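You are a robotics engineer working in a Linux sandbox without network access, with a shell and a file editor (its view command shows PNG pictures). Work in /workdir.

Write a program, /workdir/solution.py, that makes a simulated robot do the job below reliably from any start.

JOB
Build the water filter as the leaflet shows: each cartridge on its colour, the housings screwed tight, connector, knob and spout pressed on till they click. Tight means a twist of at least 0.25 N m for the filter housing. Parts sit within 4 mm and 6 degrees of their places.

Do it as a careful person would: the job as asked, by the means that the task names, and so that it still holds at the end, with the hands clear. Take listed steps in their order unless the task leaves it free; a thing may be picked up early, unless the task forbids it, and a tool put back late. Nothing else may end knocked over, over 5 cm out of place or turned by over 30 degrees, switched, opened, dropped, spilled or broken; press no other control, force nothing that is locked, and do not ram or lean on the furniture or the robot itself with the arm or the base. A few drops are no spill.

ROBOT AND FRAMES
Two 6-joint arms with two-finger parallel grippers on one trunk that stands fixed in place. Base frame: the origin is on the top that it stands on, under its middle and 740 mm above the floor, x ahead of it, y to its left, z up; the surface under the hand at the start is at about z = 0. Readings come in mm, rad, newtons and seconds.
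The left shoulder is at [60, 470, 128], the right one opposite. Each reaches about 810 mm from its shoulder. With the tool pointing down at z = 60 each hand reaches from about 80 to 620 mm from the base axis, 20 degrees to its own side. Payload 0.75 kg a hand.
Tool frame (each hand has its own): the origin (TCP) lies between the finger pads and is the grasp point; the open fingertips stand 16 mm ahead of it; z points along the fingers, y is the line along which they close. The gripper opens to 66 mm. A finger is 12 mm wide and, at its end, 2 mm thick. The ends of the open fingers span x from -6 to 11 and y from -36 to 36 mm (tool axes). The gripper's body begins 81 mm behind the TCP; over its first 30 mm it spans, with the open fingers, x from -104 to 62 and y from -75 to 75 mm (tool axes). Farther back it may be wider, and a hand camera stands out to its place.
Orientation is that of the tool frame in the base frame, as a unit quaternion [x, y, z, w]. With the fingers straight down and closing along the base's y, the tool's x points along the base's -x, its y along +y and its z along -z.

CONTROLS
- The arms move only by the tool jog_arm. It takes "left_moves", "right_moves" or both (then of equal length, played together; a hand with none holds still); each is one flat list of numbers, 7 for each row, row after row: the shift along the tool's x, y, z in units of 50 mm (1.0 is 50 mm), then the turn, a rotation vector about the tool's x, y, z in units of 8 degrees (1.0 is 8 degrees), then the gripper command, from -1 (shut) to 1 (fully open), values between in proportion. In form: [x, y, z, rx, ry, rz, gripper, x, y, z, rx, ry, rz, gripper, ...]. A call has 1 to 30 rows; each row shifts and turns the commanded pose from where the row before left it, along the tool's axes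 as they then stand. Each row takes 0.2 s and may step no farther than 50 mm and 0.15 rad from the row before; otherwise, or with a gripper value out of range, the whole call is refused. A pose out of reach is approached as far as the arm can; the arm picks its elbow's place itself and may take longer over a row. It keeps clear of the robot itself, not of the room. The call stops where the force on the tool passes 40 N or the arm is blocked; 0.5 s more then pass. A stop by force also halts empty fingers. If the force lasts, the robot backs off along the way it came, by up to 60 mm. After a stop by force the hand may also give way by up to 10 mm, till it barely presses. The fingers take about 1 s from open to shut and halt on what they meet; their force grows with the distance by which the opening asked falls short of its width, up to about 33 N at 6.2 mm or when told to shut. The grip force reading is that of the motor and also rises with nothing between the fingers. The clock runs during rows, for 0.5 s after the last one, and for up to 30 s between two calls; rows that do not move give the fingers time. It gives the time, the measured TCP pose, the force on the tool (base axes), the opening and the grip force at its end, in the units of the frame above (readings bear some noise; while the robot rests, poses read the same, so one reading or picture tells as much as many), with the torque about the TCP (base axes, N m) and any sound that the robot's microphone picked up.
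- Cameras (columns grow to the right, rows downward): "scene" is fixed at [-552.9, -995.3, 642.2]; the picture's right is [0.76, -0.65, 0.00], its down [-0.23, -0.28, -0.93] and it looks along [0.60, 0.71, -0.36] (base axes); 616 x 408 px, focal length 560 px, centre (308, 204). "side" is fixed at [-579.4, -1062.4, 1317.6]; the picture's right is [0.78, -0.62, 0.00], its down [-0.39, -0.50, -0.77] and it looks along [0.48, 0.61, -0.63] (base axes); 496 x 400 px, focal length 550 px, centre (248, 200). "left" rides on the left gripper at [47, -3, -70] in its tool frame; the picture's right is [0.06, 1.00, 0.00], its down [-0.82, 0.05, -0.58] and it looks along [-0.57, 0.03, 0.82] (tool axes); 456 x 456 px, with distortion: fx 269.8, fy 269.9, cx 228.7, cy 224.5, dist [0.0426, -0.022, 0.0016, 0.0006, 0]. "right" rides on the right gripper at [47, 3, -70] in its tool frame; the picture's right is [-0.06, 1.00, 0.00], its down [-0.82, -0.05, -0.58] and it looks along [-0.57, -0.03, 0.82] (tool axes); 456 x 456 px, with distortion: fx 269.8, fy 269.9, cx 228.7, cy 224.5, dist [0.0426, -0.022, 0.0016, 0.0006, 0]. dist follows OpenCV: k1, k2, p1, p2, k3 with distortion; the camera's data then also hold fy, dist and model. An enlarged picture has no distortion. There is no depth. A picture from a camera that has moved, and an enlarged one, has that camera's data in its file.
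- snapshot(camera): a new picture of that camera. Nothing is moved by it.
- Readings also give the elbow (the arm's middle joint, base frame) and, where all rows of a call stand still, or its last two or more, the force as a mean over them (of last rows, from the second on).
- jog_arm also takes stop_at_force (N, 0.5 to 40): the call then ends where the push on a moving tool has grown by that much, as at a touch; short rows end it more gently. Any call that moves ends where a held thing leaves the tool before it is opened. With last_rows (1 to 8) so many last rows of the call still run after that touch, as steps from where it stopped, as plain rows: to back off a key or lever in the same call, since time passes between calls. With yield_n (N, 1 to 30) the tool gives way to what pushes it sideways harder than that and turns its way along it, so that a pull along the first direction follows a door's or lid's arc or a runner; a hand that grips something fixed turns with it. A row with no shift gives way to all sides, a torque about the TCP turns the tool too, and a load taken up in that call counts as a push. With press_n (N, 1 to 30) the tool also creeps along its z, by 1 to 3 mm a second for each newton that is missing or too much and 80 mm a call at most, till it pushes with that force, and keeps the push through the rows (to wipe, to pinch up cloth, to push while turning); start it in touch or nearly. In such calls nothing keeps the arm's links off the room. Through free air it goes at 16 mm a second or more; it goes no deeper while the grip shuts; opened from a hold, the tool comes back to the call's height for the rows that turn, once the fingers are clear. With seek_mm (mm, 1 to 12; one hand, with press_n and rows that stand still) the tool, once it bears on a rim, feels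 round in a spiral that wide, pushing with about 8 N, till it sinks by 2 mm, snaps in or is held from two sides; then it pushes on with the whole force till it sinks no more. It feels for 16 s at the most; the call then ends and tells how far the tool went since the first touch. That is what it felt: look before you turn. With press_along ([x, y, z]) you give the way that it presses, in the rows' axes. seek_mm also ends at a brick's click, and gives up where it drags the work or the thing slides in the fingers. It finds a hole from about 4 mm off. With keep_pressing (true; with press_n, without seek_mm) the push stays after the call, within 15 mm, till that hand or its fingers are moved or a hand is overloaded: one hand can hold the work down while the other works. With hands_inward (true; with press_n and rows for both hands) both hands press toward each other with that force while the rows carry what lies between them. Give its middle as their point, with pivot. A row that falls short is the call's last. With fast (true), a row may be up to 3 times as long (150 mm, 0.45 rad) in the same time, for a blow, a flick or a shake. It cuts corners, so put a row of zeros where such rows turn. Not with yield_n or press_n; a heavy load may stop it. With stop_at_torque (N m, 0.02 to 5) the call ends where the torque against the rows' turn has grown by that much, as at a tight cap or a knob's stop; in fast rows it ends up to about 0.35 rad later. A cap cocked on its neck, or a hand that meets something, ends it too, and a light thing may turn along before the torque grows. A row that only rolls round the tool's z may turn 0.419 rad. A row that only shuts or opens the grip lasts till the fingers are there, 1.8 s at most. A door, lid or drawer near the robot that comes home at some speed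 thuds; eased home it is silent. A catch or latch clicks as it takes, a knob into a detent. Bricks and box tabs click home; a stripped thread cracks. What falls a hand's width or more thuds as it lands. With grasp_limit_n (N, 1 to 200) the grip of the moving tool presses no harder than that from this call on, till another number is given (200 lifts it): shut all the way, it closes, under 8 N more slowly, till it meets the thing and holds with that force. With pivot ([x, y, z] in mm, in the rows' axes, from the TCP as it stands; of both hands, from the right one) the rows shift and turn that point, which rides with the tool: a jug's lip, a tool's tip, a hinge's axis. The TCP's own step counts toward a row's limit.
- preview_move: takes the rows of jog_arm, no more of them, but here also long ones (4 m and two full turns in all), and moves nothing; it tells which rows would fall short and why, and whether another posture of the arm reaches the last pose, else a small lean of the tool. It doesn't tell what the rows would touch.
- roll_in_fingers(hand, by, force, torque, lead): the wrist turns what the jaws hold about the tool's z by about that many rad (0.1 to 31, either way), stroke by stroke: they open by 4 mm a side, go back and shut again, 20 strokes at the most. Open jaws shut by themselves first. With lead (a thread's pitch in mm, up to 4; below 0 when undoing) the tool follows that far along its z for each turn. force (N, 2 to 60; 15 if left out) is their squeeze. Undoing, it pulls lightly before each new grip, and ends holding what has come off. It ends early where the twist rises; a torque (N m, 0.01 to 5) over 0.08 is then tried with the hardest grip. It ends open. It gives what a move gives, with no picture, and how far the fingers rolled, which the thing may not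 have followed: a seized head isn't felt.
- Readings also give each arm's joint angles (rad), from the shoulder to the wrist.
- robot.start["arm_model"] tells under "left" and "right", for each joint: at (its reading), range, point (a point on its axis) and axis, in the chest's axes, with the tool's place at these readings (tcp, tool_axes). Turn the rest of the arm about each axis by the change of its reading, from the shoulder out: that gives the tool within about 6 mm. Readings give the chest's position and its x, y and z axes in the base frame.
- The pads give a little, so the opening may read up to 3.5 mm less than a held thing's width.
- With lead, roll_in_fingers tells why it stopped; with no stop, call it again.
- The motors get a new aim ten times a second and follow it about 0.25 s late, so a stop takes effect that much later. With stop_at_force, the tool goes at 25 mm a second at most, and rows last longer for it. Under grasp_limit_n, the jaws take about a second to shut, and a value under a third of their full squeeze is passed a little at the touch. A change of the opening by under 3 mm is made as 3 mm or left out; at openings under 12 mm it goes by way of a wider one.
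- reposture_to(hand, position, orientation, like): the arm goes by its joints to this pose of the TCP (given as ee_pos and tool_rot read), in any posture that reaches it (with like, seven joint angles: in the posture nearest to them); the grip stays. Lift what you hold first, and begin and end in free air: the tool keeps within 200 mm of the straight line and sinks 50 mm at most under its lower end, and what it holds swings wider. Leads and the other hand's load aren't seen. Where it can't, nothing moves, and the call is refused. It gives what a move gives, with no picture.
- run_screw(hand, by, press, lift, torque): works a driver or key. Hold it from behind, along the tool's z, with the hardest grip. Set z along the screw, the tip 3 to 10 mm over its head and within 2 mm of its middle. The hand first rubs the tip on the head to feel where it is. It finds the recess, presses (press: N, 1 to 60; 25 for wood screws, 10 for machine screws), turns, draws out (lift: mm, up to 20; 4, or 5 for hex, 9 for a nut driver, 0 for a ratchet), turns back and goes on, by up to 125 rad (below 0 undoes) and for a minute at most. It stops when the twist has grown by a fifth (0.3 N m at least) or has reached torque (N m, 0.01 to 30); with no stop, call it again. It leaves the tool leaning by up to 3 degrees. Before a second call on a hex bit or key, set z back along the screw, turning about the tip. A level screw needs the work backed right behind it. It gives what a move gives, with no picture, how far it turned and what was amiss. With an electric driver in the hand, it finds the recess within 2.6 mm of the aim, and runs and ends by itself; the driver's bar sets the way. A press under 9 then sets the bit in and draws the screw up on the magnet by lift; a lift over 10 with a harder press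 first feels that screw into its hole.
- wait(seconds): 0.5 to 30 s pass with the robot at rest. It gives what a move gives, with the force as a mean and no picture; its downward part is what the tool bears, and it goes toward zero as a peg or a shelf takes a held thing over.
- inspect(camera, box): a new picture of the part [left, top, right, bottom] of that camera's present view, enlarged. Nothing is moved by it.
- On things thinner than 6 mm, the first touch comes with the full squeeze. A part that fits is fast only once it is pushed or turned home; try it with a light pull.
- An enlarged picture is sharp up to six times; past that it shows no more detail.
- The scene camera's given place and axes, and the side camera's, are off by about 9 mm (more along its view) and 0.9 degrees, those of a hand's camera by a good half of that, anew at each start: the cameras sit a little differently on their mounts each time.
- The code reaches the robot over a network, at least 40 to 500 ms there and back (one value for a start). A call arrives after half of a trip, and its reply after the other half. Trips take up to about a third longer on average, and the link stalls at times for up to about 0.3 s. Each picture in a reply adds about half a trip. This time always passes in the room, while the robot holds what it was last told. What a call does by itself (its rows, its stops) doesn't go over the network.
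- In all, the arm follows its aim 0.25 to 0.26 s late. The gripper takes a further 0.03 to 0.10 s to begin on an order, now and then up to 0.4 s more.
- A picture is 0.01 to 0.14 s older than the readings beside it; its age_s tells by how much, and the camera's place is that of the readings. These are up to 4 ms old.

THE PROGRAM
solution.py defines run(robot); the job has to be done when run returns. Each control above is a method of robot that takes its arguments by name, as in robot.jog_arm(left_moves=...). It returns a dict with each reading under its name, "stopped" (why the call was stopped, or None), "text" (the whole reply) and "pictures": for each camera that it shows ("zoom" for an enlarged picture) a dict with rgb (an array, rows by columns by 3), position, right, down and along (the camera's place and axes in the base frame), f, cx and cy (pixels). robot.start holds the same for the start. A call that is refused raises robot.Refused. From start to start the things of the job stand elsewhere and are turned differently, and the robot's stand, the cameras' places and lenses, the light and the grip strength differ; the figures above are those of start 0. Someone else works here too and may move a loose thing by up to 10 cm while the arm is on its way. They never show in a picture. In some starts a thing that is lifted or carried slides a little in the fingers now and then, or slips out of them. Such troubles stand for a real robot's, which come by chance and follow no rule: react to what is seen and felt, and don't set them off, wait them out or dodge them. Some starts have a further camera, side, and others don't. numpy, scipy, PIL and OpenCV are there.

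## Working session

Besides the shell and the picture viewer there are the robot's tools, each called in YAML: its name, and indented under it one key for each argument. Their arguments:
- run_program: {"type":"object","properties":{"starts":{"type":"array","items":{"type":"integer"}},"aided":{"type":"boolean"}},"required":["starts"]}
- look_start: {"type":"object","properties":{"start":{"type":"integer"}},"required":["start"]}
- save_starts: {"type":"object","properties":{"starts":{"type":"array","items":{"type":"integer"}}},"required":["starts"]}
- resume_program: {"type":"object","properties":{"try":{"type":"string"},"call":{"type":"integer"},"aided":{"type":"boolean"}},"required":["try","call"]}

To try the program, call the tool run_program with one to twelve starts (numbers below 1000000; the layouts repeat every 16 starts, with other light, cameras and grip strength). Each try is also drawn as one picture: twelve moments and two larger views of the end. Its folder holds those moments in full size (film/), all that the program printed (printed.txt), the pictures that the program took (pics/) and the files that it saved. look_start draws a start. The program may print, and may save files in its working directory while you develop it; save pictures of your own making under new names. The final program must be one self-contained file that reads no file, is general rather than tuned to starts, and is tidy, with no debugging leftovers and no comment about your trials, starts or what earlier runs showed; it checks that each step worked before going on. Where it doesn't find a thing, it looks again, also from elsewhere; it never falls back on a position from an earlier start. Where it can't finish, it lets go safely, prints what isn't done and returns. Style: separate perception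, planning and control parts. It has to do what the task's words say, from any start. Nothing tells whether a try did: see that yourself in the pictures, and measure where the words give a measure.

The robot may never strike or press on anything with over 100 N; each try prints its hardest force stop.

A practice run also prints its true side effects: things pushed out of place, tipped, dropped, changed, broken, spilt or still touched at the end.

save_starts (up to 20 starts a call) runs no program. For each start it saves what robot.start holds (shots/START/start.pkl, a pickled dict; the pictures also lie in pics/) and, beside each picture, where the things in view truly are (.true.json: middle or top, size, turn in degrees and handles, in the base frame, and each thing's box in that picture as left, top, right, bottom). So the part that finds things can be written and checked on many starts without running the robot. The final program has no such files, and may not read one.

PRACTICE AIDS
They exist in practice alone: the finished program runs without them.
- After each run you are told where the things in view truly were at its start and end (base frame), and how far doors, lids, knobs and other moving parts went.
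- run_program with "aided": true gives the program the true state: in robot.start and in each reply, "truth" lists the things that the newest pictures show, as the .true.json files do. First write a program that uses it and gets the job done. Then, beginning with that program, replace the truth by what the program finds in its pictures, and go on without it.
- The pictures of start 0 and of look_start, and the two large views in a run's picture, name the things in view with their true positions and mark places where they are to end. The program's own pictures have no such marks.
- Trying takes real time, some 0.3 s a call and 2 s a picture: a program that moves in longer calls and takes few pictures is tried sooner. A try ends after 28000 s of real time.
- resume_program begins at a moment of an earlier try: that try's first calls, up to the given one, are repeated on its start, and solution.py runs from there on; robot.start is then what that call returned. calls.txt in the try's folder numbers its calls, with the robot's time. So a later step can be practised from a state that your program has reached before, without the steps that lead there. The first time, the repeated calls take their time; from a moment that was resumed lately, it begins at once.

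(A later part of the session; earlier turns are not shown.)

```bash
cd /workdir; cat src/e_calibration.py src/f_finding.py src/f_scene.py
```

```text
# ======================================================================
# Perception: calibrating the arms on the filter base
# ======================================================================


class Calibration:
    """Finds the errors of both arms, and the base's place, from how the base appears to the hands."""

    def __init__(self, linkages):
        self.linkages = list(linkages)
        self.sightings = {linkage: [] for linkage in self.linkages}
        self.base = None

    def add(self, view, fit):
        into_camera = np.kron(np.eye(2), view.from_world[:3, :3])
        covariance = np.linalg.inv(into_camera @ fit.information @ into_camera.T + slack(50, 20))
        covariance += np.linalg.inv(slack(0.2, 0.06))
        weights = np.linalg.cholesky(np.linalg.inv(covariance)).T
        self.sightings[view.linkage].append((view.joints, view.from_world @ fit.pose, weights))
        self.base = fit.pose if self.base is None else self.base

    def misfits(self, linkage, base):
        joints, seen, weights = map(np.array, zip(*self.sightings[linkage]))
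        predicted = inverse(linkage.true_tool(joints) @ linkage.camera_mount()) @ base
        turns = turn_vector(predicted[:, :3, :3] @ seen[:, :3, :3].transpose(0, 2, 1))
        return np.einsum("nij,nj->ni", weights, np.c_[predicted[:, :3, 3] - seen[:, :3, 3], turns])

    def solve(self):
        arms = [linkage for linkage in self.linkages if self.sightings[linkage]]

        def residuals(x):
            self.base = flat(x[0], x[1], x[2] * DEG)
            out = [x[3:]]
            for linkage, errors in zip(arms, x[3:].reshape(len(arms), -1)):
                linkage.errors = linkage.EXPECTED + errors * linkage.SPREAD
                misfit = self.misfits(linkage, self.base)
                out.append((misfit / (1 + (misfit ** 2).sum(1, keepdims=True) / 20) ** 0.4).ravel())
            return np.concatenate(out)

        start = [self.base[:2, 3], [heading(self.base) / DEG]] + [(k.errors - k.EXPECTED) / k.SPREAD for k in arms]
        solution = least_squares(residuals, np.concatenate(start), ftol=1e-3, max_nfev=12)
        residuals(solution.x)
        return solution


# ======================================================================
# Perception: finding things
# ======================================================================

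CELL = 3.0
WHOLE_TABLE = np.array([[-30, -660], [690, 690]])


def colour_features(rgb):
    """Brightness and two colour differences, such that light and colour cast only add to them."""
    r, g, b = np.moveaxis(np.log(np.asarray(rgb, np.float32) + 25), -1, 0)
    return np.stack([(r + g + b) / 3, 0.9 * (r - g), 0.7 * (b - (r + g) / 2)], -1)


def covered(view, solids):
    """Mask of the pixels that the solids take up."""
    mask = np.zeros(view.rgb.shape[:2], np.uint8)
    for s in solids:
        if s.is_round:
            corners = np.vstack([circle(s.radius + 1, z) for z in (-s.half[2], s.half[2])])
        else:
            corners = lattice(*(np.linspace(-h, h, 5) for h in s.half + 1))
        points = carry(view.from_world @ s.frame, corners)
        points = points[points[:, 2] > 10]
        if len(points):
            cv2.fillConvexPoly(mask, cv2.convexHull(view.pixels(points).round().astype(np.int32)), 1)
    return mask


def overhead(views, level, region, known):
    """The plane at that height as the views show it, the bare table being zero."""
    xs, ys = (np.arange(low, high, CELL) for low, high in region.T)
    cells = np.stack([*np.meshgrid(xs, ys, indexing="ij"), np.full((len(xs), len(ys)), level)], -1)
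    total, weight = np.zeros(cells.shape, np.float32), np.zeros(cells.shape[:2], np.float32)
    for view in views:
        pixels = view.project(cells)
        seen = view.shows(pixels)
        if seen.sum() > 50:
            seen &= view.sample(pixels, covered(view, known)) == 0
        if seen.sum() <= 50:
            continue
        features = colour_features(view.sample(pixels))
        share = seen * (300 / np.linalg.norm(cells - view.pose[:3, 3], axis=-1)) ** 4
        total += share[..., None] * (features - np.median(features[seen], 0))
        weight += share
    return cells, total / np.maximum(weight, 1e-6)[..., None]


def solid_features(solids, which):
    colours = np.array([s.colour for s in solids] + [TABLE], float)
    return colour_features(np.nan_to_num(colours, nan=150)[which])


def template(kind, frame):
    """The thing seen from above, with a mask of it and a margin around it."""
    steps = np.arange(-int(kind.size / 2 / CELL) - 6, int(kind.size / 2 / CELL) + 7) * CELL
    rays = unit(lattice(steps, steps, -4000))
    lowered = shift(z=-4000) @ frame
    _, which = cast(placed(kind.shape, lowered), rays)
    inside = (cast(placed(kind.hull, lowered), rays)[1] >= 0).reshape(len(steps), -1)
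    mask = cv2.distanceTransform((~inside).astype(np.uint8), cv2.DIST_L2, 3) < np.clip(kind.size / 4, 9, 18) / CELL
    features = solid_features(kind.shape, which).reshape(*mask.shape, 3)
    return cv2.GaussianBlur(features, (0, 0), 0.8), mask.astype(np.float32)


def resemblance(picture, features, mask, yaw):
    """Correlation of the picture with the turned template, at each cell; faint contrast counts less."""
    middle = (len(mask) - 1) / 2
    turning = cv2.getRotationMatrix2D((middle, middle), yaw / DEG, 1)
    mask = cv2.warpAffine(mask, turning, mask.shape)
    features = cv2.warpAffine(features, turning, mask.shape, borderMode=cv2.BORDER_REPLICATE)
    features -= np.einsum("ijc,ij->c", features, mask) / mask.sum()
    energy = np.einsum("ijc,ijc,ij", features, features, mask)

    def summed(image, kernel):
        return cv2.filter2D(image, -1, kernel, borderType=cv2.BORDER_CONSTANT)

    agreement = sum(summed(picture[..., c], features[..., c] * mask) for c in range(3))
    variance = summed((picture ** 2).sum(-1), mask) - (summed(picture, mask) ** 2).sum(-1) / mask.sum()
    return agreement / np.sqrt(energy * (np.maximum(variance, 0) + 0.25 * energy))


def guesses(kind, rest, views, region, known, count):
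    """The poses in which the thing best matches the view from above."""
    margin = kind.size / 2 + 18
    cells, picture = overhead(views, rest.level, region + [[-margin], [margin]], known)
    features, mask = template(kind, rest.pose)
    yaws = np.arange(0, 360, 15 if kind.size < 130 else 7.5) * DEG if rest.has_heading else [0.0]
    scores = np.array([resemblance(picture, features, mask, yaw) for yaw in yaws])
    best = scores.max(0) * ((cells[..., :2] >= region[0]) & (cells[..., :2] <= region[1])).all(-1)
    found = []
    while len(found) < count and best.max() > 0.25:
        i, j = np.unravel_index(best.argmax(), best.shape)
        found.append(flat(*cells[i, j, :2], yaws[scores[:, i, j].argmax()]))
        best[np.linalg.norm(cells - cells[i, j], axis=-1) < min(kind.size / 2, 45)] = 0
    turns = np.arange(0, 360, 180 if kind.size > 70 else 45) * DEG if rest.has_heading else [0.0]
    return [place @ about(2, angle) @ rest.pose for place in found for angle in turns]


def likeness(view, solids, others):
    """Correlation between the colours that the view shows on and around the solids, and those expected."""
    solids, others = placed(solids, view.from_world), placed(others, view.from_world)
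    corners = np.vstack([carry(s.frame, lattice(*np.outer(s.half, [-1, 1]))) for s in solids])
    spots = np.clip(corners[:, :2] / np.maximum(corners[:, 2:], 10), -1, 1)
    low, high = spots.min(0), spots.max(0)
    rays = unit(lattice(*np.linspace(low - (high - low) / 6, high + (high - low) / 6, 36).T, 1))
    scene = solids + in_front_of(others, rays)
    _, which = cast(scene, rays)
    own = (which >= 0) & (which < len(solids))
    pixels = view.pixels(100 * rays)
    near = cv2.dilate(own.reshape(36, 36).astype(np.uint8), np.ones((9, 9))).ravel() > 0
    use = near & view.shows(pixels)
    if (use & own).sum() < 12:
        return 0.0
    expected, seen = solid_features(scene, which[use]), colour_features(view.sample(pixels[use][None])[0])
    expected, seen = expected - expected.mean(0), seen - seen.mean(0)
    energy = (expected ** 2).sum() + 1e-6
    return (expected * seen).sum() / np.sqrt(energy * ((seen ** 2).sum() + 0.1 * energy))


def views_of(kind, frame, views, others, count=3):
    """The views that show the thing best: whole, large and not hidden."""
    points = carry(frame, surface_points(kind.hull))
    merits = []
    for view in views:
        local = carry(view.from_world, points)
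        shown = view.shows(view.pixels(local)) & (local[:, 2] > 20)
        if others and shown.any():
            shown &= cast(placed(others, view.from_world), unit(local))[0] > np.linalg.norm(local, axis=1) - 15
        merits.append((shown.mean() > 0.25) * shown.mean() ** 2 * view.focal[0] / np.linalg.norm(local.mean(0)))
    return [views[k] for k in np.argsort(merits)[::-1][:count] if merits[k] > 0]


def surface_points(solids):
    """Points spread through the solids, a little under their surface."""
    def section(s):
        if s.is_round:
            return np.vstack([circle((s.radius + s.bore) / 2, 0, 3) * bool(s.bore), circle(0.88 * s.radius, 0, 8)])
        return lattice(*np.outer(s.half[:2], [-0.85, 0, 0.85]), 0)

    return np.vstack([carry(s.frame, section(s) + z * s.half[2] * UP) for s in solids for z in (-0.9, 0, 0.9)])


def resting_slack(kind, frame, shift_mm):
    """How far a thing that rests on something may be from the pose."""
    upright_and_round = kind.is_round and abs(frame[2, 2]) > 0.9
    return slack((shift_mm, shift_mm, 1.5), (0.4, 0.4, 0.01 if upright_and_round else shift_mm * 1.5),
                 pivot=frame[:3, :3] @ kind.middle)


def judge(kind, views, guess, prior, others, reaches=(7, 4, 2, 1.5)):
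    """Fit the thing from the guess, and rate the fit by its edges and its colours."""
    result = fit_shape(views, kind.shape, guess, prior, others, reaches)
    if result.count:
        result.likeness = np.mean([likeness(view, placed(kind.shape, result.pose), others) for view in views])
    return result


def candidates(kind, views, others, hiding, region, count):
    """Fits of the kind, in all its ways to rest, within the region."""
    fits = []
    for rest in kind.rests:
        for guess in guesses(kind, rest, views, region, hiding, count):
            best_views = views_of(kind, guess, views, others)
            if best_views:
                fits.append(judge(kind, best_views, guess, resting_slack(kind, guess, 6), others))
    return fits


def spot_base(view, expected=None):
    """The best fit of the base in one view of an arm that may be well off its readings."""
    wide = (14, 10, 7, 4, 2, 1.5)
    fits = [Fit(expected)] if expected is None else [judge(BASE, [view], expected, slack(12, 3), FURNITURE, wide)]
    if fits[0].score < 0.68:
        region = WHOLE_TABLE if expected is None else expected[:2, 3] + [[-70], [70]]
        fits += [judge(BASE, [view], guess, slack(20, (5, 5, 8)), FURNITURE, wide)
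                 for guess in guesses(BASE, BASE.rests[0], [view], region, FURNITURE, 2)
                 if expected is None or guess[:3, 0] @ expected[:3, 0] > 0.9]
    return max(fits, key=lambda fit: fit.merit * min(fit.count / 140, 1))


# ======================================================================
# Perception: what stands where
# ======================================================================

# Kinds that look alike are sought together. The plainest come first, and hide from the later ones.
SEARCH_ORDER = [[RING], [BOARD], [HOLDER], list(CARTRIDGES.values()), [HOUSING], [CONNECTOR], [KNOB], [SPOUT]]
LEAST_MERIT = {RING: 0.18, BOARD: 0.2, HOLDER: 0.2, HOUSING: 0.16, CONNECTOR: 0.18, KNOB: 0.38, SPOUT: 0.2,
               BASE: 0.3, **{kind: 0.4 for kind in CARTRIDGES.values()}}
WALL = block([715, -1200, 0], [900, 1200, 1200], WHITE)


@dataclass(eq=False)
class Thing:
    kind: Kind
    pose: np.ndarray

    @property
    def shape(self):
        return placed(self.kind.shape, self.pose)

    @property
    def hull(self):
        return placed(self.kind.hull, self.pose)

    @property
    def middle(self):
        return carry(self.pose, self.kind.middle)


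def unexplored(low, high):
    """Room for whatever may stand on the table between these values of y."""
    return [block([-60, low, 0], [760, high, 175], BLACK), block([440, low, 0], [760, high, 280], BLACK)]


class Scene:
    """The things on the table. Mounted parts count as part of the base."""

    def __init__(self):
        self.base = Thing(BASE, None)
        self.things = []
        self.mounted = []
        self.fences = unexplored(-1000, 1000)

    def of_kind(self, kind):
        return [thing for thing in self.things if thing.kind is kind]

    def missing(self, kind):
        count = len(self.of_kind(kind)) + sum(part.kind is kind for part in self.mounted)
        return (3 if kind in (RING, HOUSING) else 1) - count

    def shapes(self, *without):
        return FURNITURE + [s for thing in self.things if thing not in without for s in thing.shape]

    def hulls(self, *without):
        return FURNITURE + [s for thing in self.things if thing not in without for s in thing.hull]

    def obstacles(self, *without):
        return self.hulls(*without) + self.fences + [WALL]

    def mount(self, thing, seat):
        self.things.remove(thing)
        self.mounted.append(Thing(thing.kind, seat))
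        self.base.kind = replace(BASE, shape=BASE.shape + [s for part in self.mounted for s in part.shape],
                                 hull=BASE.hull + [s for part in self.mounted for s in part.hull])

    def accept(self, found):
        """Add those of the (kind, fit) pairs that are clear enough, still missing and not inside another thing."""
        old, new = self.hulls(), []
        for kind, fit in sorted(found, key=lambda pair: -pair[1].merit):
            points = carry(fit.pose, surface_points(kind.hull))
            has_room = distance_to(old, points).min() > -4 and distance_to(new, points).min() > 5
            has_room &= all(np.linalg.norm(other.middle - points.mean(0)) > 18 for other in self.of_kind(kind))
            if fit.merit > LEAST_MERIT[kind] and self.missing(kind) > 0 and has_room:
                self.things.append(Thing(kind, fit.pose))
                new += self.things[-1].hull
        return bool(new)

    def seek(self, kinds, views, region=WHOLE_TABLE):
        if SPOUT in kinds and self.missing(SPOUT) > 0:
            self.seek_spout_in_holder(views)
        while any(self.missing(kind) > 0 for kind in kinds):
            carriers = self.of_kind(BOARD) if RING in kinds else self.of_kind(RING) if BOARD in kinds else []
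            found = [(kind, fit) for kind in kinds if self.missing(kind) > 0 for fit in
                     candidates(kind, views, self.shapes(), self.hulls(*carriers), region, 4 if kind.size > 70 else 9)]
            if not self.accept(found):
                break

    def seek_spout_in_holder(self, views):
        for holder in self.of_kind(HOLDER):
            places = [holder.pose @ about(2, side) @ SPOUT_IN_HOLDER for side in (0, np.pi)]
            fits = []
            for place, yaw in itertools.product(places, np.arange(0, 360, 15) * DEG):
                guess = place @ about(2, yaw) @ about(1, 2 * DEG)
                best_views = views_of(SPOUT, guess, views, self.shapes(), 4)
                fits.append(fit_shape(best_views, SPOUT.shape, guess, slack(2, (2, 2, 10)), self.shapes(), (5, 3, 1.5)))
            best = max(fits, key=lambda fit: fit.score)
            if best.score > 0.4:
                self.things.append(Thing(SPOUT, best.pose))

    def seek_leaflet(self, views):
        fits = [judge(LEAFLET, views_of(LEAFLET, guess, views, [], 6), guess, slack((25, 25, 1), (0.5, 0.5, 4)),
                      self.shapes(), (20, 14, 10, 7, 4, 2)) for guess in
                guesses(LEAFLET_FOOT, LEAFLET_FOOT.rests[0], views, np.array([[380, -450], [650, 450]]), self.hulls(), 4)]
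        best = max(fits, key=lambda fit: fit.merit, default=Fit(None))
        if best.score > 0.5:
            self.things.append(Thing(LEAFLET, best.pose))

    def explore(self, views):
        """Find what is still missing, and fence off the table to both sides of the job's things."""
        if not self.of_kind(LEAFLET):
            self.seek_leaflet(views)
        for kinds in SEARCH_ORDER:
            self.seek(kinds, views)
        self.fence_off()

    def fence_off(self):
        ys = [thing.middle[1] for thing in self.things]
        right, left = min(min(ys), -250), max(max(ys), 400)
        self.fences = [block([170, -1000, 0], [760, right - 100, 32], BLACK), block([-60, left + 100, 0], [760, 1000, 32], BLACK),
                       *placed(unexplored(-1000, right - 230), shift(230)), *unexplored(left + 230, 1000)]
        if not self.of_kind(LEAFLET):
            self.fences.append(block([500, -250, 0], [760, 400, 270], PAPER))
```

```bash
cd /workdir; cat src/g_planning.py src/h_arm_control.py
```

```text
# ======================================================================
# Planning
# ======================================================================

STANDOFF, LIFT, HOVER = 85.0, 45.0, 25.0
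AZIMUTHS = about(2, np.arange(24) * 15 * DEG)


def surface_balls(solids):
    """Balls (x, y, z, radius) that fill out round solids."""
    balls = []
    for s in solids:
        radius = min(s.radius, s.half[2], 9.0)
        for z in np.linspace(-1, 1, 2 + int(s.half[2] / 10)) * (s.half[2] - radius):
            centres = circle(s.radius - radius, z, 1 + int((s.radius - radius) / 2))
            balls.append(np.c_[carry(s.frame, centres), np.full(len(centres), radius)])
    return np.vstack(balls)


def clearances(linkage, joints, balls, obstacles):
    """How far the forearm, and the balls that ride with the tool, stay from the obstacles and the table."""
    _, elbow, forearm, _, tool = (linkage.footing() @ link for link in linkage.links(linkage.true_joints(joints)))
    along = np.linspace(0.15, 1, 6)[:, None]
    arm = elbow[..., None, :3, 3] * (1 - along) + forearm[..., None, :3, 3] * along
    centres = np.concatenate([carry(tool, balls[:, :3]), arm], -2)
    radii = np.r_[balls[:, 3], np.full(len(along), 36.0)]
    return (distance_to(obstacles, centres, 85.0) - radii).min(-1), (centres[..., 2] - radii).min(-1)


def arm_hull(linkage, joints):
    """Solids around a whole arm, for the other one to keep off."""
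    _, elbow, forearm, _, tool = linkage.links(linkage.true_joints(joints))
    return [rod(55, linkage.shoulder, elbow[:3, 3], BLACK), rod(45, elbow[:3, 3], forearm[:3, 3], BLACK),
            *placed([block([-112, -76, -230], [62, 76, -65], BLACK), block([-25, -60, -65], [28, 60, 17], BLACK)], tool)]


def posture_costs(linkage, tools, way, balls, obstacles, least=1.0):
    """Cost of moving straight between each tool pose and that pose shifted by `way`; infinite if it can't be done."""
    path = np.repeat(tools[:, None], 4, 1)
    path[..., :3, 3] += np.array([0, 0.15, 0.5, 1])[:, None] * np.broadcast_to(way, (len(tools), 3))[:, None]
    joints = linkage.readings_for(path)
    margin = joint_margin(joints).min(1)
    sweep = np.nan_to_num(np.abs(np.diff(joints, axis=1))).max((1, 2))
    costs = np.full(len(tools), np.inf)
    able = (margin > 0.07) & (sweep < 0.6)
    if able.any():
        gap, floor = (c.min(1) for c in clearances(linkage, joints[able], balls, obstacles))
        cost = 2 * (np.maximum(0.35 - margin[able], 0) / 0.28) ** 2 + sweep[able]
        cost += (np.abs(joints[able, 0]) @ [0, 0, 0, 0.2, 0, 0.08]) ** 2 + 0.15 * np.maximum(joints[able, 0, 4] - 1.6, 0)
        cost += 3 * (np.maximum(12 - gap, 0) / 10) ** 2 + 0.5 * np.maximum(30 - gap, 0) / 30
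        costs[able] = np.where((gap > least) & (floor > 0.3), cost, np.inf)
    return costs


def jaw_opening(grip):
    return min(FULL_OPENING, grip.width + 18)


def grip_costs(linkage, kind, part_poses, choices, obstacles, rise):
    """Cost of each grip (rows) on the part at each pose (columns).

    The open hand comes or goes along its fingers, and the part goes or comes straight up or down.
    """
    costs = []
    for grip in choices:
        balls = hand_balls(jaw_opening(grip))
        tools = part_poses @ grip.tool
        cost = posture_costs(linkage, tools, -STANDOFF * tools[:, :3, 2], balls, obstacles)
        able = np.isfinite(cost)
        cost[able] = (cost[able] + posture_costs(linkage, tools[able], rise * UP, balls, obstacles)) / 2
        costs.append(cost + 12 * np.abs(tools[:, 2, 1]))
    return np.array(costs)


@functools.cache
def fitting_grips(kind):
    """The grips at which the hand, on its way in, keeps off the part itself."""
    fitting = []
    for grip in kind.grips:
        balls = hand_balls(jaw_opening(grip))
        path = np.array([grip.tool @ shift(z=-back) for back in np.linspace(0, STANDOFF, 12)])
        gaps = distance_to(kind.hull, carry(path, balls[:, :3])) - balls[:, 3]
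        if gaps.min() > 2 and gaps[:, balls[:, 3] > 0].min() > 6:
            fitting.append(grip)
    return fitting


@dataclass
class Transfer:
    """How one arm takes a thing: the grip, turned about the part's axis, and where it is to be put."""
    cost: float
    thing: Thing = None
    linkage: Linkage = None
    grip: Grip = None
    turn: np.ndarray = None
    table_pose: np.ndarray = None


def turns_of(kind):
    return AZIMUTHS if kind.is_round else AZIMUTHS[:1]


def costs_at(linkages, kind, part_pose, obstacles, rise=LIFT):
    """Costs by arm, grip and turn about the part's axis."""
    return np.array([grip_costs(linkage, kind, part_pose @ turns_of(kind), fitting_grips(kind), obstacles, rise)
                     for linkage in linkages])


def best_transfer(linkages, thing, picks, places):
    """The cheapest way to take the thing, given the costs by arm, grip and turn at both ends."""
    choices = fitting_grips(thing.kind)
    totals = picks.min(2) + places.min(2) + [grip.cost for grip in choices]
    arm, grip = np.unravel_index(totals.argmin(), totals.shape)
    return Transfer(totals.min(), thing, linkages[arm], choices[grip], turns_of(thing.kind)[picks[arm, grip].argmin()])


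def free_spots(thing, obstacles, count=22):
    """Places on the table with much room around them, well apart."""
    spots = lattice(np.arange(110, 500, 15), np.arange(-440, 460, 15), 0)
    room = np.minimum(distance_to(obstacles, spots + 10 * UP, 130.0), distance_to(obstacles, spots + 110 * UP, 130.0))
    room -= 0.03 * np.linalg.norm(spots - [280, 0, 0], axis=1)
    chosen = []
    while len(chosen) < count and room.max() > 20:
        chosen.append(spots[room.argmax()])
        room[np.linalg.norm(spots - chosen[-1], axis=1) < 55] = 0
    return chosen


def table_costs(linkages, kind, part_poses, usable, obstacles):
    """Costs by arm, grip and pose of a part on the table, for the usable pairs of arm and grip."""
    costs = np.full((*usable.shape, len(part_poses)), np.inf)
    for arm, grip in np.argwhere(usable):
        costs[arm, grip] = grip_costs(linkages[arm], kind, part_poses, [fitting_grips(kind)[grip]], obstacles, LIFT)[0]
    return costs


def table_poses(thing, rest, obstacles):
    """Poses in that rest, by spot and heading, and what it costs that they are close to other things."""
    poses = np.array([shift(*spot) @ AZIMUTHS[::2] @ rest.pose for spot in free_spots(thing, obstacles)]).reshape(-1, 4, 4)
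    room = distance_to(obstacles, carry(poses, surface_points(thing.kind.hull))).min(-1, initial=60)
    return poses, np.where(room > 15, (60 - room) / 30, np.inf)


def staged_transfer(linkages, thing, picks, places, obstacles):
    """The cheapest way to put the thing down where one arm, with one grip, can take it to its goal."""
    best, kind = Transfer(np.inf), thing.kind
    grip_cost = np.array([grip.cost for grip in fitting_grips(kind)])
    first, second = picks.min(2) + grip_cost, places.min(2) + grip_cost
    for rest in kind.rests:
        if not rest.is_on_table or not np.isfinite(first).any() or not np.isfinite(second).any():
            continue
        poses, crowding = table_poses(thing, rest, obstacles)
        down, up = (table_costs(linkages, kind, poses, cost < cost.min() + 3, obstacles) for cost in (first, second))
        onward = (up + second[..., None]).min((0, 1))
        if not rest.has_heading:
            onward = onward.reshape(-1, 12).min(1).repeat(12)
        down = down + onward + crowding + 3 + rest.has_heading
        transfer = best_transfer(linkages, thing, picks, down)
        if transfer.cost < best.cost:
            arm, grip = linkages.index(transfer.linkage), fitting_grips(kind).index(transfer.grip)
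            best = replace(transfer, table_pose=poses[down[arm, grip].argmin()])
    return best


def stroke_of(step):
    return step.mouth + HOVER - step.let_go


def plan_step(linkages, scene, step):
    """Which thing to take for the step and how: straight to the base, or else first to a better place."""
    options = []
    for thing in scene.of_kind(step.kind):
        obstacles = scene.obstacles(thing)
        options.append((thing, costs_at(linkages, step.kind, thing.pose, obstacles),
                        costs_at(linkages, step.kind, scene.base.pose @ step.pose(step.let_go), obstacles, stroke_of(step))))
    transfers = [best_transfer(linkages, *option) for option in options]
    if min(transfer.cost for transfer in transfers) > 7:
        transfers += [staged_transfer(linkages, *option, scene.obstacles(option[0])) for option in options]
    best = min(transfers, key=lambda transfer: transfer.cost)
    if not np.isfinite(best.cost):
        raise Trouble(f"no hand can take the {step.kind.name} to its place")
    return best


def raised(linkage, joints, height):
    """The posture with the tool lifted to the height, and drawn in where the arm is too short for that."""
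    _, _, forearm, _, tool = linkage.links(joints)
    wrist = forearm[:3, 3] - linkage.shoulder + max(height - tool[2, 3], 0) * UP
    wrist[2] = min(wrist[2], 520)
    wrist[:2] *= min(1.0, np.sqrt(592 ** 2 - wrist[2] ** 2) / np.hypot(*wrist[:2]))
    out = np.r_[linkage.reach(wrist + linkage.shoulder), joints[3:]]
    out[4] -= (out[1:3].sum() - joints[1:3].sum()) * np.cos(joints[3])
    return np.clip(out, JOINT_LOW + 0.05, JOINT_HIGH - 0.05)


def between(linkage, waypoints, most_mm, most_turn):
    """Postures along the straight legs between the waypoints, spaced within the limits; without the first."""
    postures = []
    for a, b in zip(waypoints, waypoints[1:]):
        fine = linkage.forward(np.linspace(a, b, 13))
        steps = np.array([difference(p, q) for p, q in zip(fine, fine[1:])])
        need = max(np.linalg.norm(steps[:, :3], axis=1).max() / most_mm,
                   np.linalg.norm(steps[:, 3:], axis=1).max() / most_turn)
        postures += list(np.linspace(a, b, int(12 * need) + 2)[1:])
    return np.array(postures)


def plan_route(linkage, start, goal, balls, obstacles):
    """Waypoints from one posture to another, over whatever stands between."""
    def gaps_at(postures):
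        return np.minimum(*clearances(linkage, postures, balls, obstacles))

    heights = (0, 150, 210, 280, 350, 420)
    routes = [[start, goal]] + [[start, raised(linkage, start, a), raised(linkage, goal, b), goal]
                                for a, b in itertools.product(heights, heights) if 0 < a + b and abs(a - b) < 160]
    drawn_in = [np.r_[q[0], -0.55, 1.6, 0, 1.9, q[5]] for q in (start, goal)]
    routes.append([start, raised(linkage, start, 300), *drawn_in, raised(linkage, goal, 300), goal])
    needed = min(12.0, gaps_at(np.array([start, goal])).min() - 2)
    best, least = None, np.inf
    for route in routes:
        postures = between(linkage, route, 18, 0.14)
        gaps = gaps_at(postures)
        cost = len(postures) + (np.maximum(45 - gaps, 0) ** 2).sum() / 60
        if gaps.min() > needed and cost < least:
            best, least = route, cost
        if best is route and gaps.min() > 45:
            break
    if best is None:
        raise Trouble("there is no free way for the arm")
    return best


def viewpoints(linkage, target, distances, elevations, balls, obstacles, rolls=(0,)):
    """Postures from which the camera sees the target past the fingers, with their costs and the camera's places."""
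    bearing = np.arctan2(*(target - linkage.shoulder)[1::-1])
    options = np.array(list(itertools.product(distances, elevations, np.arange(-120, 121, 20), rolls)), float)
    distance, (elevation, azimuth, roll) = options[:, 0], options[:, 1:].T * DEG
    sights = shift(*target) @ about(2, bearing + azimuth) @ about(1, np.pi / 2 + elevation) @ about(2, roll)
    sights[:, :3, 3] -= distance[:, None] * sights[:, :3, 2]
    tools = sights @ about(1, 19 * DEG) @ shift(*-linkage.camera_mount()[:3, 3])
    costs = posture_costs(linkage, tools, np.zeros(3), balls, obstacles, least=30)
    able = np.isfinite(costs) & (tools[:, 2, 3] > 70)
    return linkage.readings_for(tools[able]), costs[able], sights[able, :3, 3]


def spread_out(postures, count):
    """So many of the postures, as unlike as can be, in an order that saves travel."""
    scaled = postures * [2.5, 2, 2, 1.2, 1.5, 0.8]
    chosen = [np.linalg.norm(scaled - scaled.mean(0), axis=1).argmin()]
    while len(chosen) < min(count, len(postures)):
        chosen.append(np.linalg.norm(scaled[:, None] - scaled[chosen], axis=2).min(1).argmax())
    order = [chosen.pop(0)]
    while chosen:
        order.append(chosen.pop(np.linalg.norm(scaled[chosen] - scaled[order[-1]], axis=1).argmin()))
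    return postures[order]


# ======================================================================
# Control: one arm
# ======================================================================


class Arm:
    """Moves one arm, and keeps its latest readings and the posture that it was last told to take."""

    def __init__(self, robot, side):
        self.robot, self.side = robot, side
        reading = self.read_pose(robot.start)
        self.linkage = Linkage(side, inverse(reading) @ picture_pose(self.fresh_picture()))
        self.heard = []
        self.take(robot.start)
        self.aim, self.aim_is_known = self.joints, False
        self.jaws = self.opening
        self.held_width = None

    def read_pose(self, reply):
        return pose(Rotation.from_quat(reply[f"{self.side}_tool_rot"]).as_matrix(), reply[f"{self.side}_ee_pos"])

    def take(self, reply):
        self.joints = self.linkage.solve(self.read_pose(reply))
        self.force = np.array(reply[f"{self.side}_wrist_force"])
        self.opening = reply[f"{self.side}_gripper_width"]
        if reply.get("heard"):
            self.heard.append(str(reply["heard"]))

    @property
    def tool(self):
        return self.linkage.true_tool(self.joints)

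    def fresh_picture(self):
        return self.robot.snapshot(camera=self.side)["pictures"][self.side]

    def view(self, target=None, size=None):
        """A new picture; with a target, one that is enlarged to about that size (mm) around it."""
        return self.as_view(self.fresh_picture() if target is None else self.enlarged(target, size))

    def enlarged(self, target, size):
        x, y, depth = carry(inverse(self.tool @ self.linkage.camera_mount()), target)
        depth = max(depth, 30.0)
        half = np.clip(135 * size / depth, 45, 228)
        centre = np.clip(228 + 270 * np.array([x, y]) / depth, half, 456 - half)
        box = [int(v) for v in (*(centre - half), *(centre + half))]
        return self.robot.inspect(camera=self.side, box=box)["pictures"]["zoom"]

    def as_view(self, picture):
        joints = self.linkage.solve(picture_pose(picture) @ inverse(self.linkage.mount))
        return View(picture, self.linkage, joints, self.opening)

    def play(self, postures):
        """Run through the postures, a row each."""
        poses = self.linkage.forward(np.vstack([self.aim, postures]))
        steps = inverse(poses[:-1]) @ poses[1:]
        rows = np.c_[steps[:, :3, 3] / 50, turn_vector(steps[:, :3, :3]) / (8 * DEG),
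                     np.full(len(steps), min(2 * self.jaws / FULL_OPENING - 1, 1.0))]
        for first in range(0, len(rows), 30):
            reply = self.robot.jog_arm(**{f"{self.side}_moves": rows[first:first + 30].ravel().tolist()})
            self.take(reply)
            self.aim = postures[first:first + 30][-1]
            if reply["stopped"]:
                self.aim, self.aim_is_known = self.joints, False
                raise Trouble(f"the {self.side} arm stopped: {reply['stopped']}")
            if self.held_width and self.opening < 0.5 * self.held_width:
                raise Trouble("the part slipped out of the fingers")

    def renew_aim(self, joints):
        """Go to a posture by an absolute command, after which the aim is known again."""
        tool = self.linkage.forward(joints)
        like = np.insert(joints * JOINT_SIGNS[self.side], 2, 0.0)
        try:
            self.take(self.robot.reposture_to(hand=self.side, position=tool[:3, 3].tolist(), like=like.tolist(),
                                              orientation=Rotation.from_matrix(tool[:3, :3]).as_quat().tolist()))
            self.aim, self.aim_is_known = joints, True
        except self.robot.Refused:
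            self.aim = self.joints

    def follow(self, waypoints):
        """Travel through free air and come to rest."""
        postures = between(self.linkage, [self.aim, *waypoints], 42, 0.135)
        self.play(np.vstack([postures, postures[-1]]))
        strayed = difference(self.linkage.forward(self.joints), self.linkage.forward(self.aim))
        if not self.aim_is_known or np.linalg.norm(strayed[:3]) > 22 or np.abs(self.joints - self.aim).max() > 0.3:
            self.renew_aim(self.aim)

    def slide(self, way):
        """Shift the aim along a straight line, as far as the arm reaches."""
        count = 1 + int(np.linalg.norm(way) / 20)
        start = self.linkage.true_tool(self.aim)
        postures = self.linkage.readings_for(np.array([shift(*way * (k + 1) / count) @ start for k in range(count)]))
        jumps = np.abs(np.diff(np.vstack([self.aim, postures]), axis=0)).max(1)
        usable = np.cumprod((joint_margin(postures) > -0.08) & (jumps < 0.8)).astype(bool)
        if not usable[0]:
            raise Trouble("the arm is at the end of its reach")
        self.play(postures[usable])

    def set_jaws(self, opening):
        self.jaws = opening
        self.play(self.aim[None])

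    def steer(self, goal, point, along, advance):
        """One step: on by `advance` along the direction, and sideways till the point (tool frame) is on its line."""
        here = carry(self.tool, point)
        aside = carry(goal, point) - here
        aside -= along * (aside @ along)
        error = difference(goal, self.tool)[3:]
        size = np.linalg.norm(error)
        self.nudge(point, 0.8 * aside + advance * along, error * (min(0.7, 0.1 / size) if size > 0.5 * DEG else 0))

    def nudge(self, point, way, rotation=(0, 0, 0)):
        """Shift the aim, and turn it about the point (tool frame)."""
        aimed = self.linkage.true_tool(self.aim)
        axes = turn(rotation) @ aimed[:3, :3]
        target = pose(axes, carry(aimed, point) + way - axes @ point)
        change = self.linkage.readings_for(target) - self.linkage.readings_for(aimed)
        if not np.abs(change).max() < 0.7:
            raise Trouble("the arm is at the end of its reach")
        self.play(between(self.linkage, [self.aim, self.aim + change], 42, 0.135))
```

```bash
cd /workdir; cat dev/common.py dev/c1.py dev/t12.py dev/t16.py dev/t_lay.py; cat /tmp/show; ls /tmp/*.pkl; ls runs | tail -22
```

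```text
import pickle,json,glob,time,os,sys
for f in sorted(glob.glob('/workdir/src/*.py')): exec(compile(open(f).read(),f,'exec'))
np.set_printoptions(precision=2,suppress=True,linewidth=200)
def grid(ims,n,name='/tmp/m.png'):
    ims=list(ims); ims+=[0*ims[0]]*(-len(ims)%n)
    cv2.imwrite(name,np.vstack([np.hstack(ims[i:i+n]) for i in range(0,len(ims),n)])[...,::-1])
def draw(view,solids,M,others=(),scale=1,im=None,mask=False):
    if im is None:
        im=view.rgb.copy()
        if mask: im[~view.clear]=im[~view.clear]//2+np.uint8([0,0,90])
        im=cv2.resize(im,None,fx=scale,fy=scale,interpolation=cv2.INTER_CUBIC)
    E=expected_edges(view,placed(solids,M),list(others))
    if E is not None:
        s=max(1,view.focal[0]/350); off,w=match_edges(view,E,1.5*s)
        for u,r,c in zip(E.pixels,off/s,w):
            cv2.circle(im,tuple(np.int32(((u+.5)*scale-.5)*16)),12,(0,255,0) if abs(r)<1 and c>.3 else (255,0,255),-1,cv2.LINE_AA,4)
    return im
def loadpic(f):
    p=json.load(open(f[:-4]+'.json')); p['rgb']=cv2.imread(f)[...,::-1].copy(); return p
MOUNT={'left':pose(turn(np.array([-28.05,-26.47,83.67])*DEG),[47.3,-2.8,-70.4]),'right':pose(turn(np.array([-26.86,-28.56,90.25])*DEG),[47.3,2.85,-69.55])}
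def load_survey(d):
    D=pickle.load(open(d+'/survey.pkl','rb')); K={}
    for side in SHOULDERS:
        K[side]=Linkage(side,D['mounts'][side]); K[side].errors=D['errors'][side]; K[side].calibrated=True
    return K,[View(p,K[side],j,o) for side,p,j,o in D['log']],D['base']
def survey_dir(s): return ([d for d in sorted(glob.glob(f'../runs/0*_start{s}')) if os.path.exists(d+'/survey.pkl')] or [None])[-1]
KINDS={k.name:k for k in [BASE,RING,BOARD,HOLDER,HOUSING,CONNECTOR,KNOB,SPOUT,LEAFLET,*CARTRIDGES.values()]}
def load_scene(s):
    S=Scene()
    for n,p in pickle.load(open(f'/tmp/scene{s}.pkl','rb')): S.things.append(Thing(KINDS[n],p))
    S.base=S.things[0]; return S
def crop(v,im,p,r,scale):
    c=(v.project(p)*scale).astype(int); c=np.clip(c,0,im.shape[0]); im=cv2.copyMakeBorder(im,r,r,r,r,cv2.BORDER_CONSTANT); return im[c[1]:c[1]+2*r,c[0]:c[0]+2*r]

import pickle, time
UNEXPLORED = [block([-60, -900, 0], [760, 900, 175], BLACK), block([440, -900, 0], [760, 900, 280], BLACK),
              block([715, -1200, 0], [900, 1200, 1200], BLACK)]
SURVEY = [(240, 350, 90), (360, 350, 60), (300, 450, 0), (360, 250, -90), (240, 150, -120)]
def mirrored(arm, x, y, yaw, z, lean):
    s = 1 if arm.side == 'left' else -1
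    return arm.linkage.readings_for(flat(x, s * y, s * yaw * DEG, z) @ about(1, (180 + lean) * DEG))
def run(robot):
    T0=time.time()
    arms = [Arm(robot, side) for side in SHOULDERS]
    log=[]; views=[]
    def look(arm):
        p=arm.fresh_picture(); v=arm.as_view(p); views.append(v); log.append((arm.side,{k:p[k] for k in p},v.joints,v.opening)); return v
    def world(arm):
        other = arms[1 - arms.index(arm)]
        return FURNITURE[:3] + UNEXPLORED + arm_hull(other.linkage, other.joints)
    def go(arm, q):
        arm.follow(plan_route(arm.linkage, arm.joints, q, hand_balls(arm.opening), world(arm))[1:])
    def park(arm): go(arm, mirrored(arm, 243, 640, 43, 330, 0))
    for arm in arms: look(arm)
    for arm in arms: park(arm)
    print('parked', round(time.time()-T0))
    for arm in arms:
        for x, y, yaw in SURVEY:
            go(arm, mirrored(arm, x, y, yaw, 320, 10)); look(arm)
        park(arm)
    print('surveyed', round(time.time()-T0))
    cal = Calibration([a.linkage for a in arms])
    fits=[]
    for v in [views[k] for k in (6, 11, 5, 10, 0, 1)]:
        f = spot_base(v, cal.base)
        if f:
            cal.add(v, f); cal.solve()
            for w in views: w.locate()
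        fits.append(f and round(f.merit,2))
    print('base', fits, np.round(cal.base[:2,3]), round(heading(cal.base)/DEG), round(time.time()-T0))
    for arm in arms:
        qs, costs, eyes = viewpoints(arm.linkage, carry(cal.base,[0,0,35]), (290, 360, 450), (40, 55, 70, 85), hand_balls(66), world(arm), (-35, 0, 35))
        good = costs < np.sort(costs)[min(len(costs)-1, max(20,len(costs)//2))]
        fits=[]
        for q in spread_out(qs[good], 8):
            try: go(arm, q)
            except Trouble as e: print(e); continue
            v = look(arm); f = spot_base(v, cal.base)
            if f: cal.add(v, f); sol=cal.solve()
            fits.append(f and round(f.merit,2))
        park(arm)
        print(arm.side, len(qs), fits, round(sol.cost,1), round(time.time()-T0))
    print('base', np.round(cal.base[:2,3],1), round(heading(cal.base)/DEG,1))
    pickle.dump(dict(log=log, errors={a.side:a.linkage.errors for a in arms}, mounts={a.side:a.linkage.mount for a in arms}, base=cal.base), open('survey.pkl','wb'))
exec(open('common.py').read()); from t_lay import ALL
_acc=Scene.accept
def accept(self,found):
    n=len(self.things); r=_acc(self,found)
    for t in self.things[n:]: t.merit=[f.merit for k,f in found if f.pose is t.pose][0]
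    return r
Scene.accept=accept
for s in map(int,sys.argv[1:]):
    d=survey_dir(s)
    if not d: continue
    K,V,B=load_survey(d); S=Scene(); S.base.pose=B; S.things.append(S.base); t=time.time(); S.explore(V); out=[]
    for th in S.things[1:]:
        if th.kind is LEAFLET: continue
        truth=[x for x in ALL[s] if x['name']==th.kind.name]
        m=th.middle if th.kind is not SPOUT else carry(th.pose,[30,0,80])
        e=min([np.linalg.norm((m-x['centre'])[:2]) for x in truth],default=-1)
        out.append('%s%s %.0f/%.2f'%('!!' if e>16 else '',th.kind.name.split()[-1][:4] if 'cart' not in th.kind.name else th.kind.name[:3],e,getattr(th,'merit',0)))
        if th.kind is SPOUT: out[-1]+=' y%.0f t%.1f'%(wrap(heading(th.pose)-(truth[0]['yaw']-90)*DEG)/DEG,angle_between(th.pose[:3,2],UP)/DEG)
    print(s,'%.0fs'%(time.time()-t),', '.join(out),'MISSING',[k.name for ks in SEARCH_ORDER for k in ks if S.missing(k)>0],flush=True)
    pickle.dump([(th.kind.name,th.pose) for th in S.things],open(f'/tmp/scene{s}.pkl','wb'))
exec(open('common.py').read()); from t_lay import ALL
for s in map(int,sys.argv[1:]):
    d=survey_dir(s)
    if not d: continue
    K,V,B=load_survey(d); S=load_scene(s); S.fence_off(); t=time.time(); out=[]; L=list(K.values())
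    if s==10: S.things.append(Thing(HOUSING,flat(274,-211,100*DEG)@HOUSING.rests[0].pose))
    sp=S.of_kind(SPOUT)[0]; T=[x for x in ALL[s] if x['name']=='filter spout'][0]; sp.pose=flat(*sp.pose[:2,3],(T['yaw']-90)*DEG,4)@about(1,2.7*DEG)
    for step in STEPS:
        kind=step.kind
        for k in range(3):
            try: tr=plan_step(L,S,step)
            except Trouble: out.append(kind.name.split()[-1][:3]+':NONE'); tr=Transfer(0,S.of_kind(kind)[0]); break
            out.append('%s:%s%.0f/%.1f'%(kind.name.split()[-1][:3],'LR'[L.index(tr.linkage)],np.degrees(np.arcsin(-tr.grip.tool[2,2])),tr.cost)+('' if tr.table_pose is None else '>(%.0f,%.0f,%.0f)'%(*tr.table_pose[:2,3],tr.table_pose[2,2])))
            if tr.table_pose is None: break
            tr.thing.pose=tr.table_pose
        S.mount(tr.thing,step.pose(step.home))
    print(s,'%.0fs'%(time.time()-t),' '.join(out),flush=True)
import json,glob,numpy as np,pickle
ALL={}
for s in range(16):
    d={}
    for f in sorted(glob.glob(f'/workdir/shots/{s}/pics/*.true.json')):
        x=json.load(open(f))
        for t in (x if isinstance(x,list) else x['things']): d[(t['name'],tuple(t['centre']))]=t
    ALL[s]=list(d.values())
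if __name__=='__main__':
  for s in range(16):
    st=pickle.load(open(f'/workdir/shots/{s}/start.pkl','rb'))
    print(s,'L',np.round(st['left_ee_pos']),'R',np.round(st['right_ee_pos']),list(st['pictures']))
    ab={'filter base':'BASE','sealing ring':'r','filter housing':'H','hose connector':'con','flow knob':'knob','filter spout':'spout','sediment cartridge':'cY','carbon cartridge':'cK','mineral cartridge':'cB'}
    print('   ',' '.join(f"{ab[t['name']]}({t['centre'][0]:.0f},{t['centre'][1]:.0f}"+(f",{t['yaw']:.0f}" if ab[t['name']] in('BASE','H','con','spout') else '')+(f",t{t['tilt']}" if ab[t['name']] in('H','con') and t['tilt']!=90 else '')+")" for t in sorted(ALL[s],key=lambda t:t['name']) if t['name'] in ab))
    print('    other:',' '.join(f"{t['name']}({t['centre'][0]:.0f},{t['centre'][1]:.0f})" for t in ALL[s] if t['name'] not in ab))
#!/bin/bash
cd ${3:-$(/tmp/lastrun)}; python3 /tmp/mont.py /tmp/m.png ${1:-5} $(ls pics/*.png | grep -v -e 000_ -e side -e scene| tail -${2:-20}); python3 -c "
from PIL import Image
i=Image.open('/tmp/m.png'); s=min(1,1500/i.width); i.resize((int(i.width*s),int(i.height*s)),Image.LANCZOS).save('/tmp/m.png')"
/tmp/V.pkl
/tmp/V2.pkl
/tmp/obs.pkl
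/tmp/scene0.pkl
/tmp/scene1.pkl
/tmp/scene10.pkl
/tmp/scene11.pkl
/tmp/scene12.pkl
/tmp/scene13.pkl
/tmp/scene15.pkl
/tmp/scene2.pkl
/tmp/scene3.pkl
/tmp/scene4.pkl
/tmp/scene5.pkl
/tmp/scene6.pkl
/tmp/scene7.pkl
/tmp/scene8.pkl
/tmp/scene9.pkl
024_start3
025_start3
026_start3
027_start3
027_start6
028_start3
029_start0
029_start1
030_start2
030_start3
030_start4
030_start5
030_start6
030_start7
030_start8
031_start10
031_start11
031_start12
031_start13
031_start14
031_start15
031_start9
```

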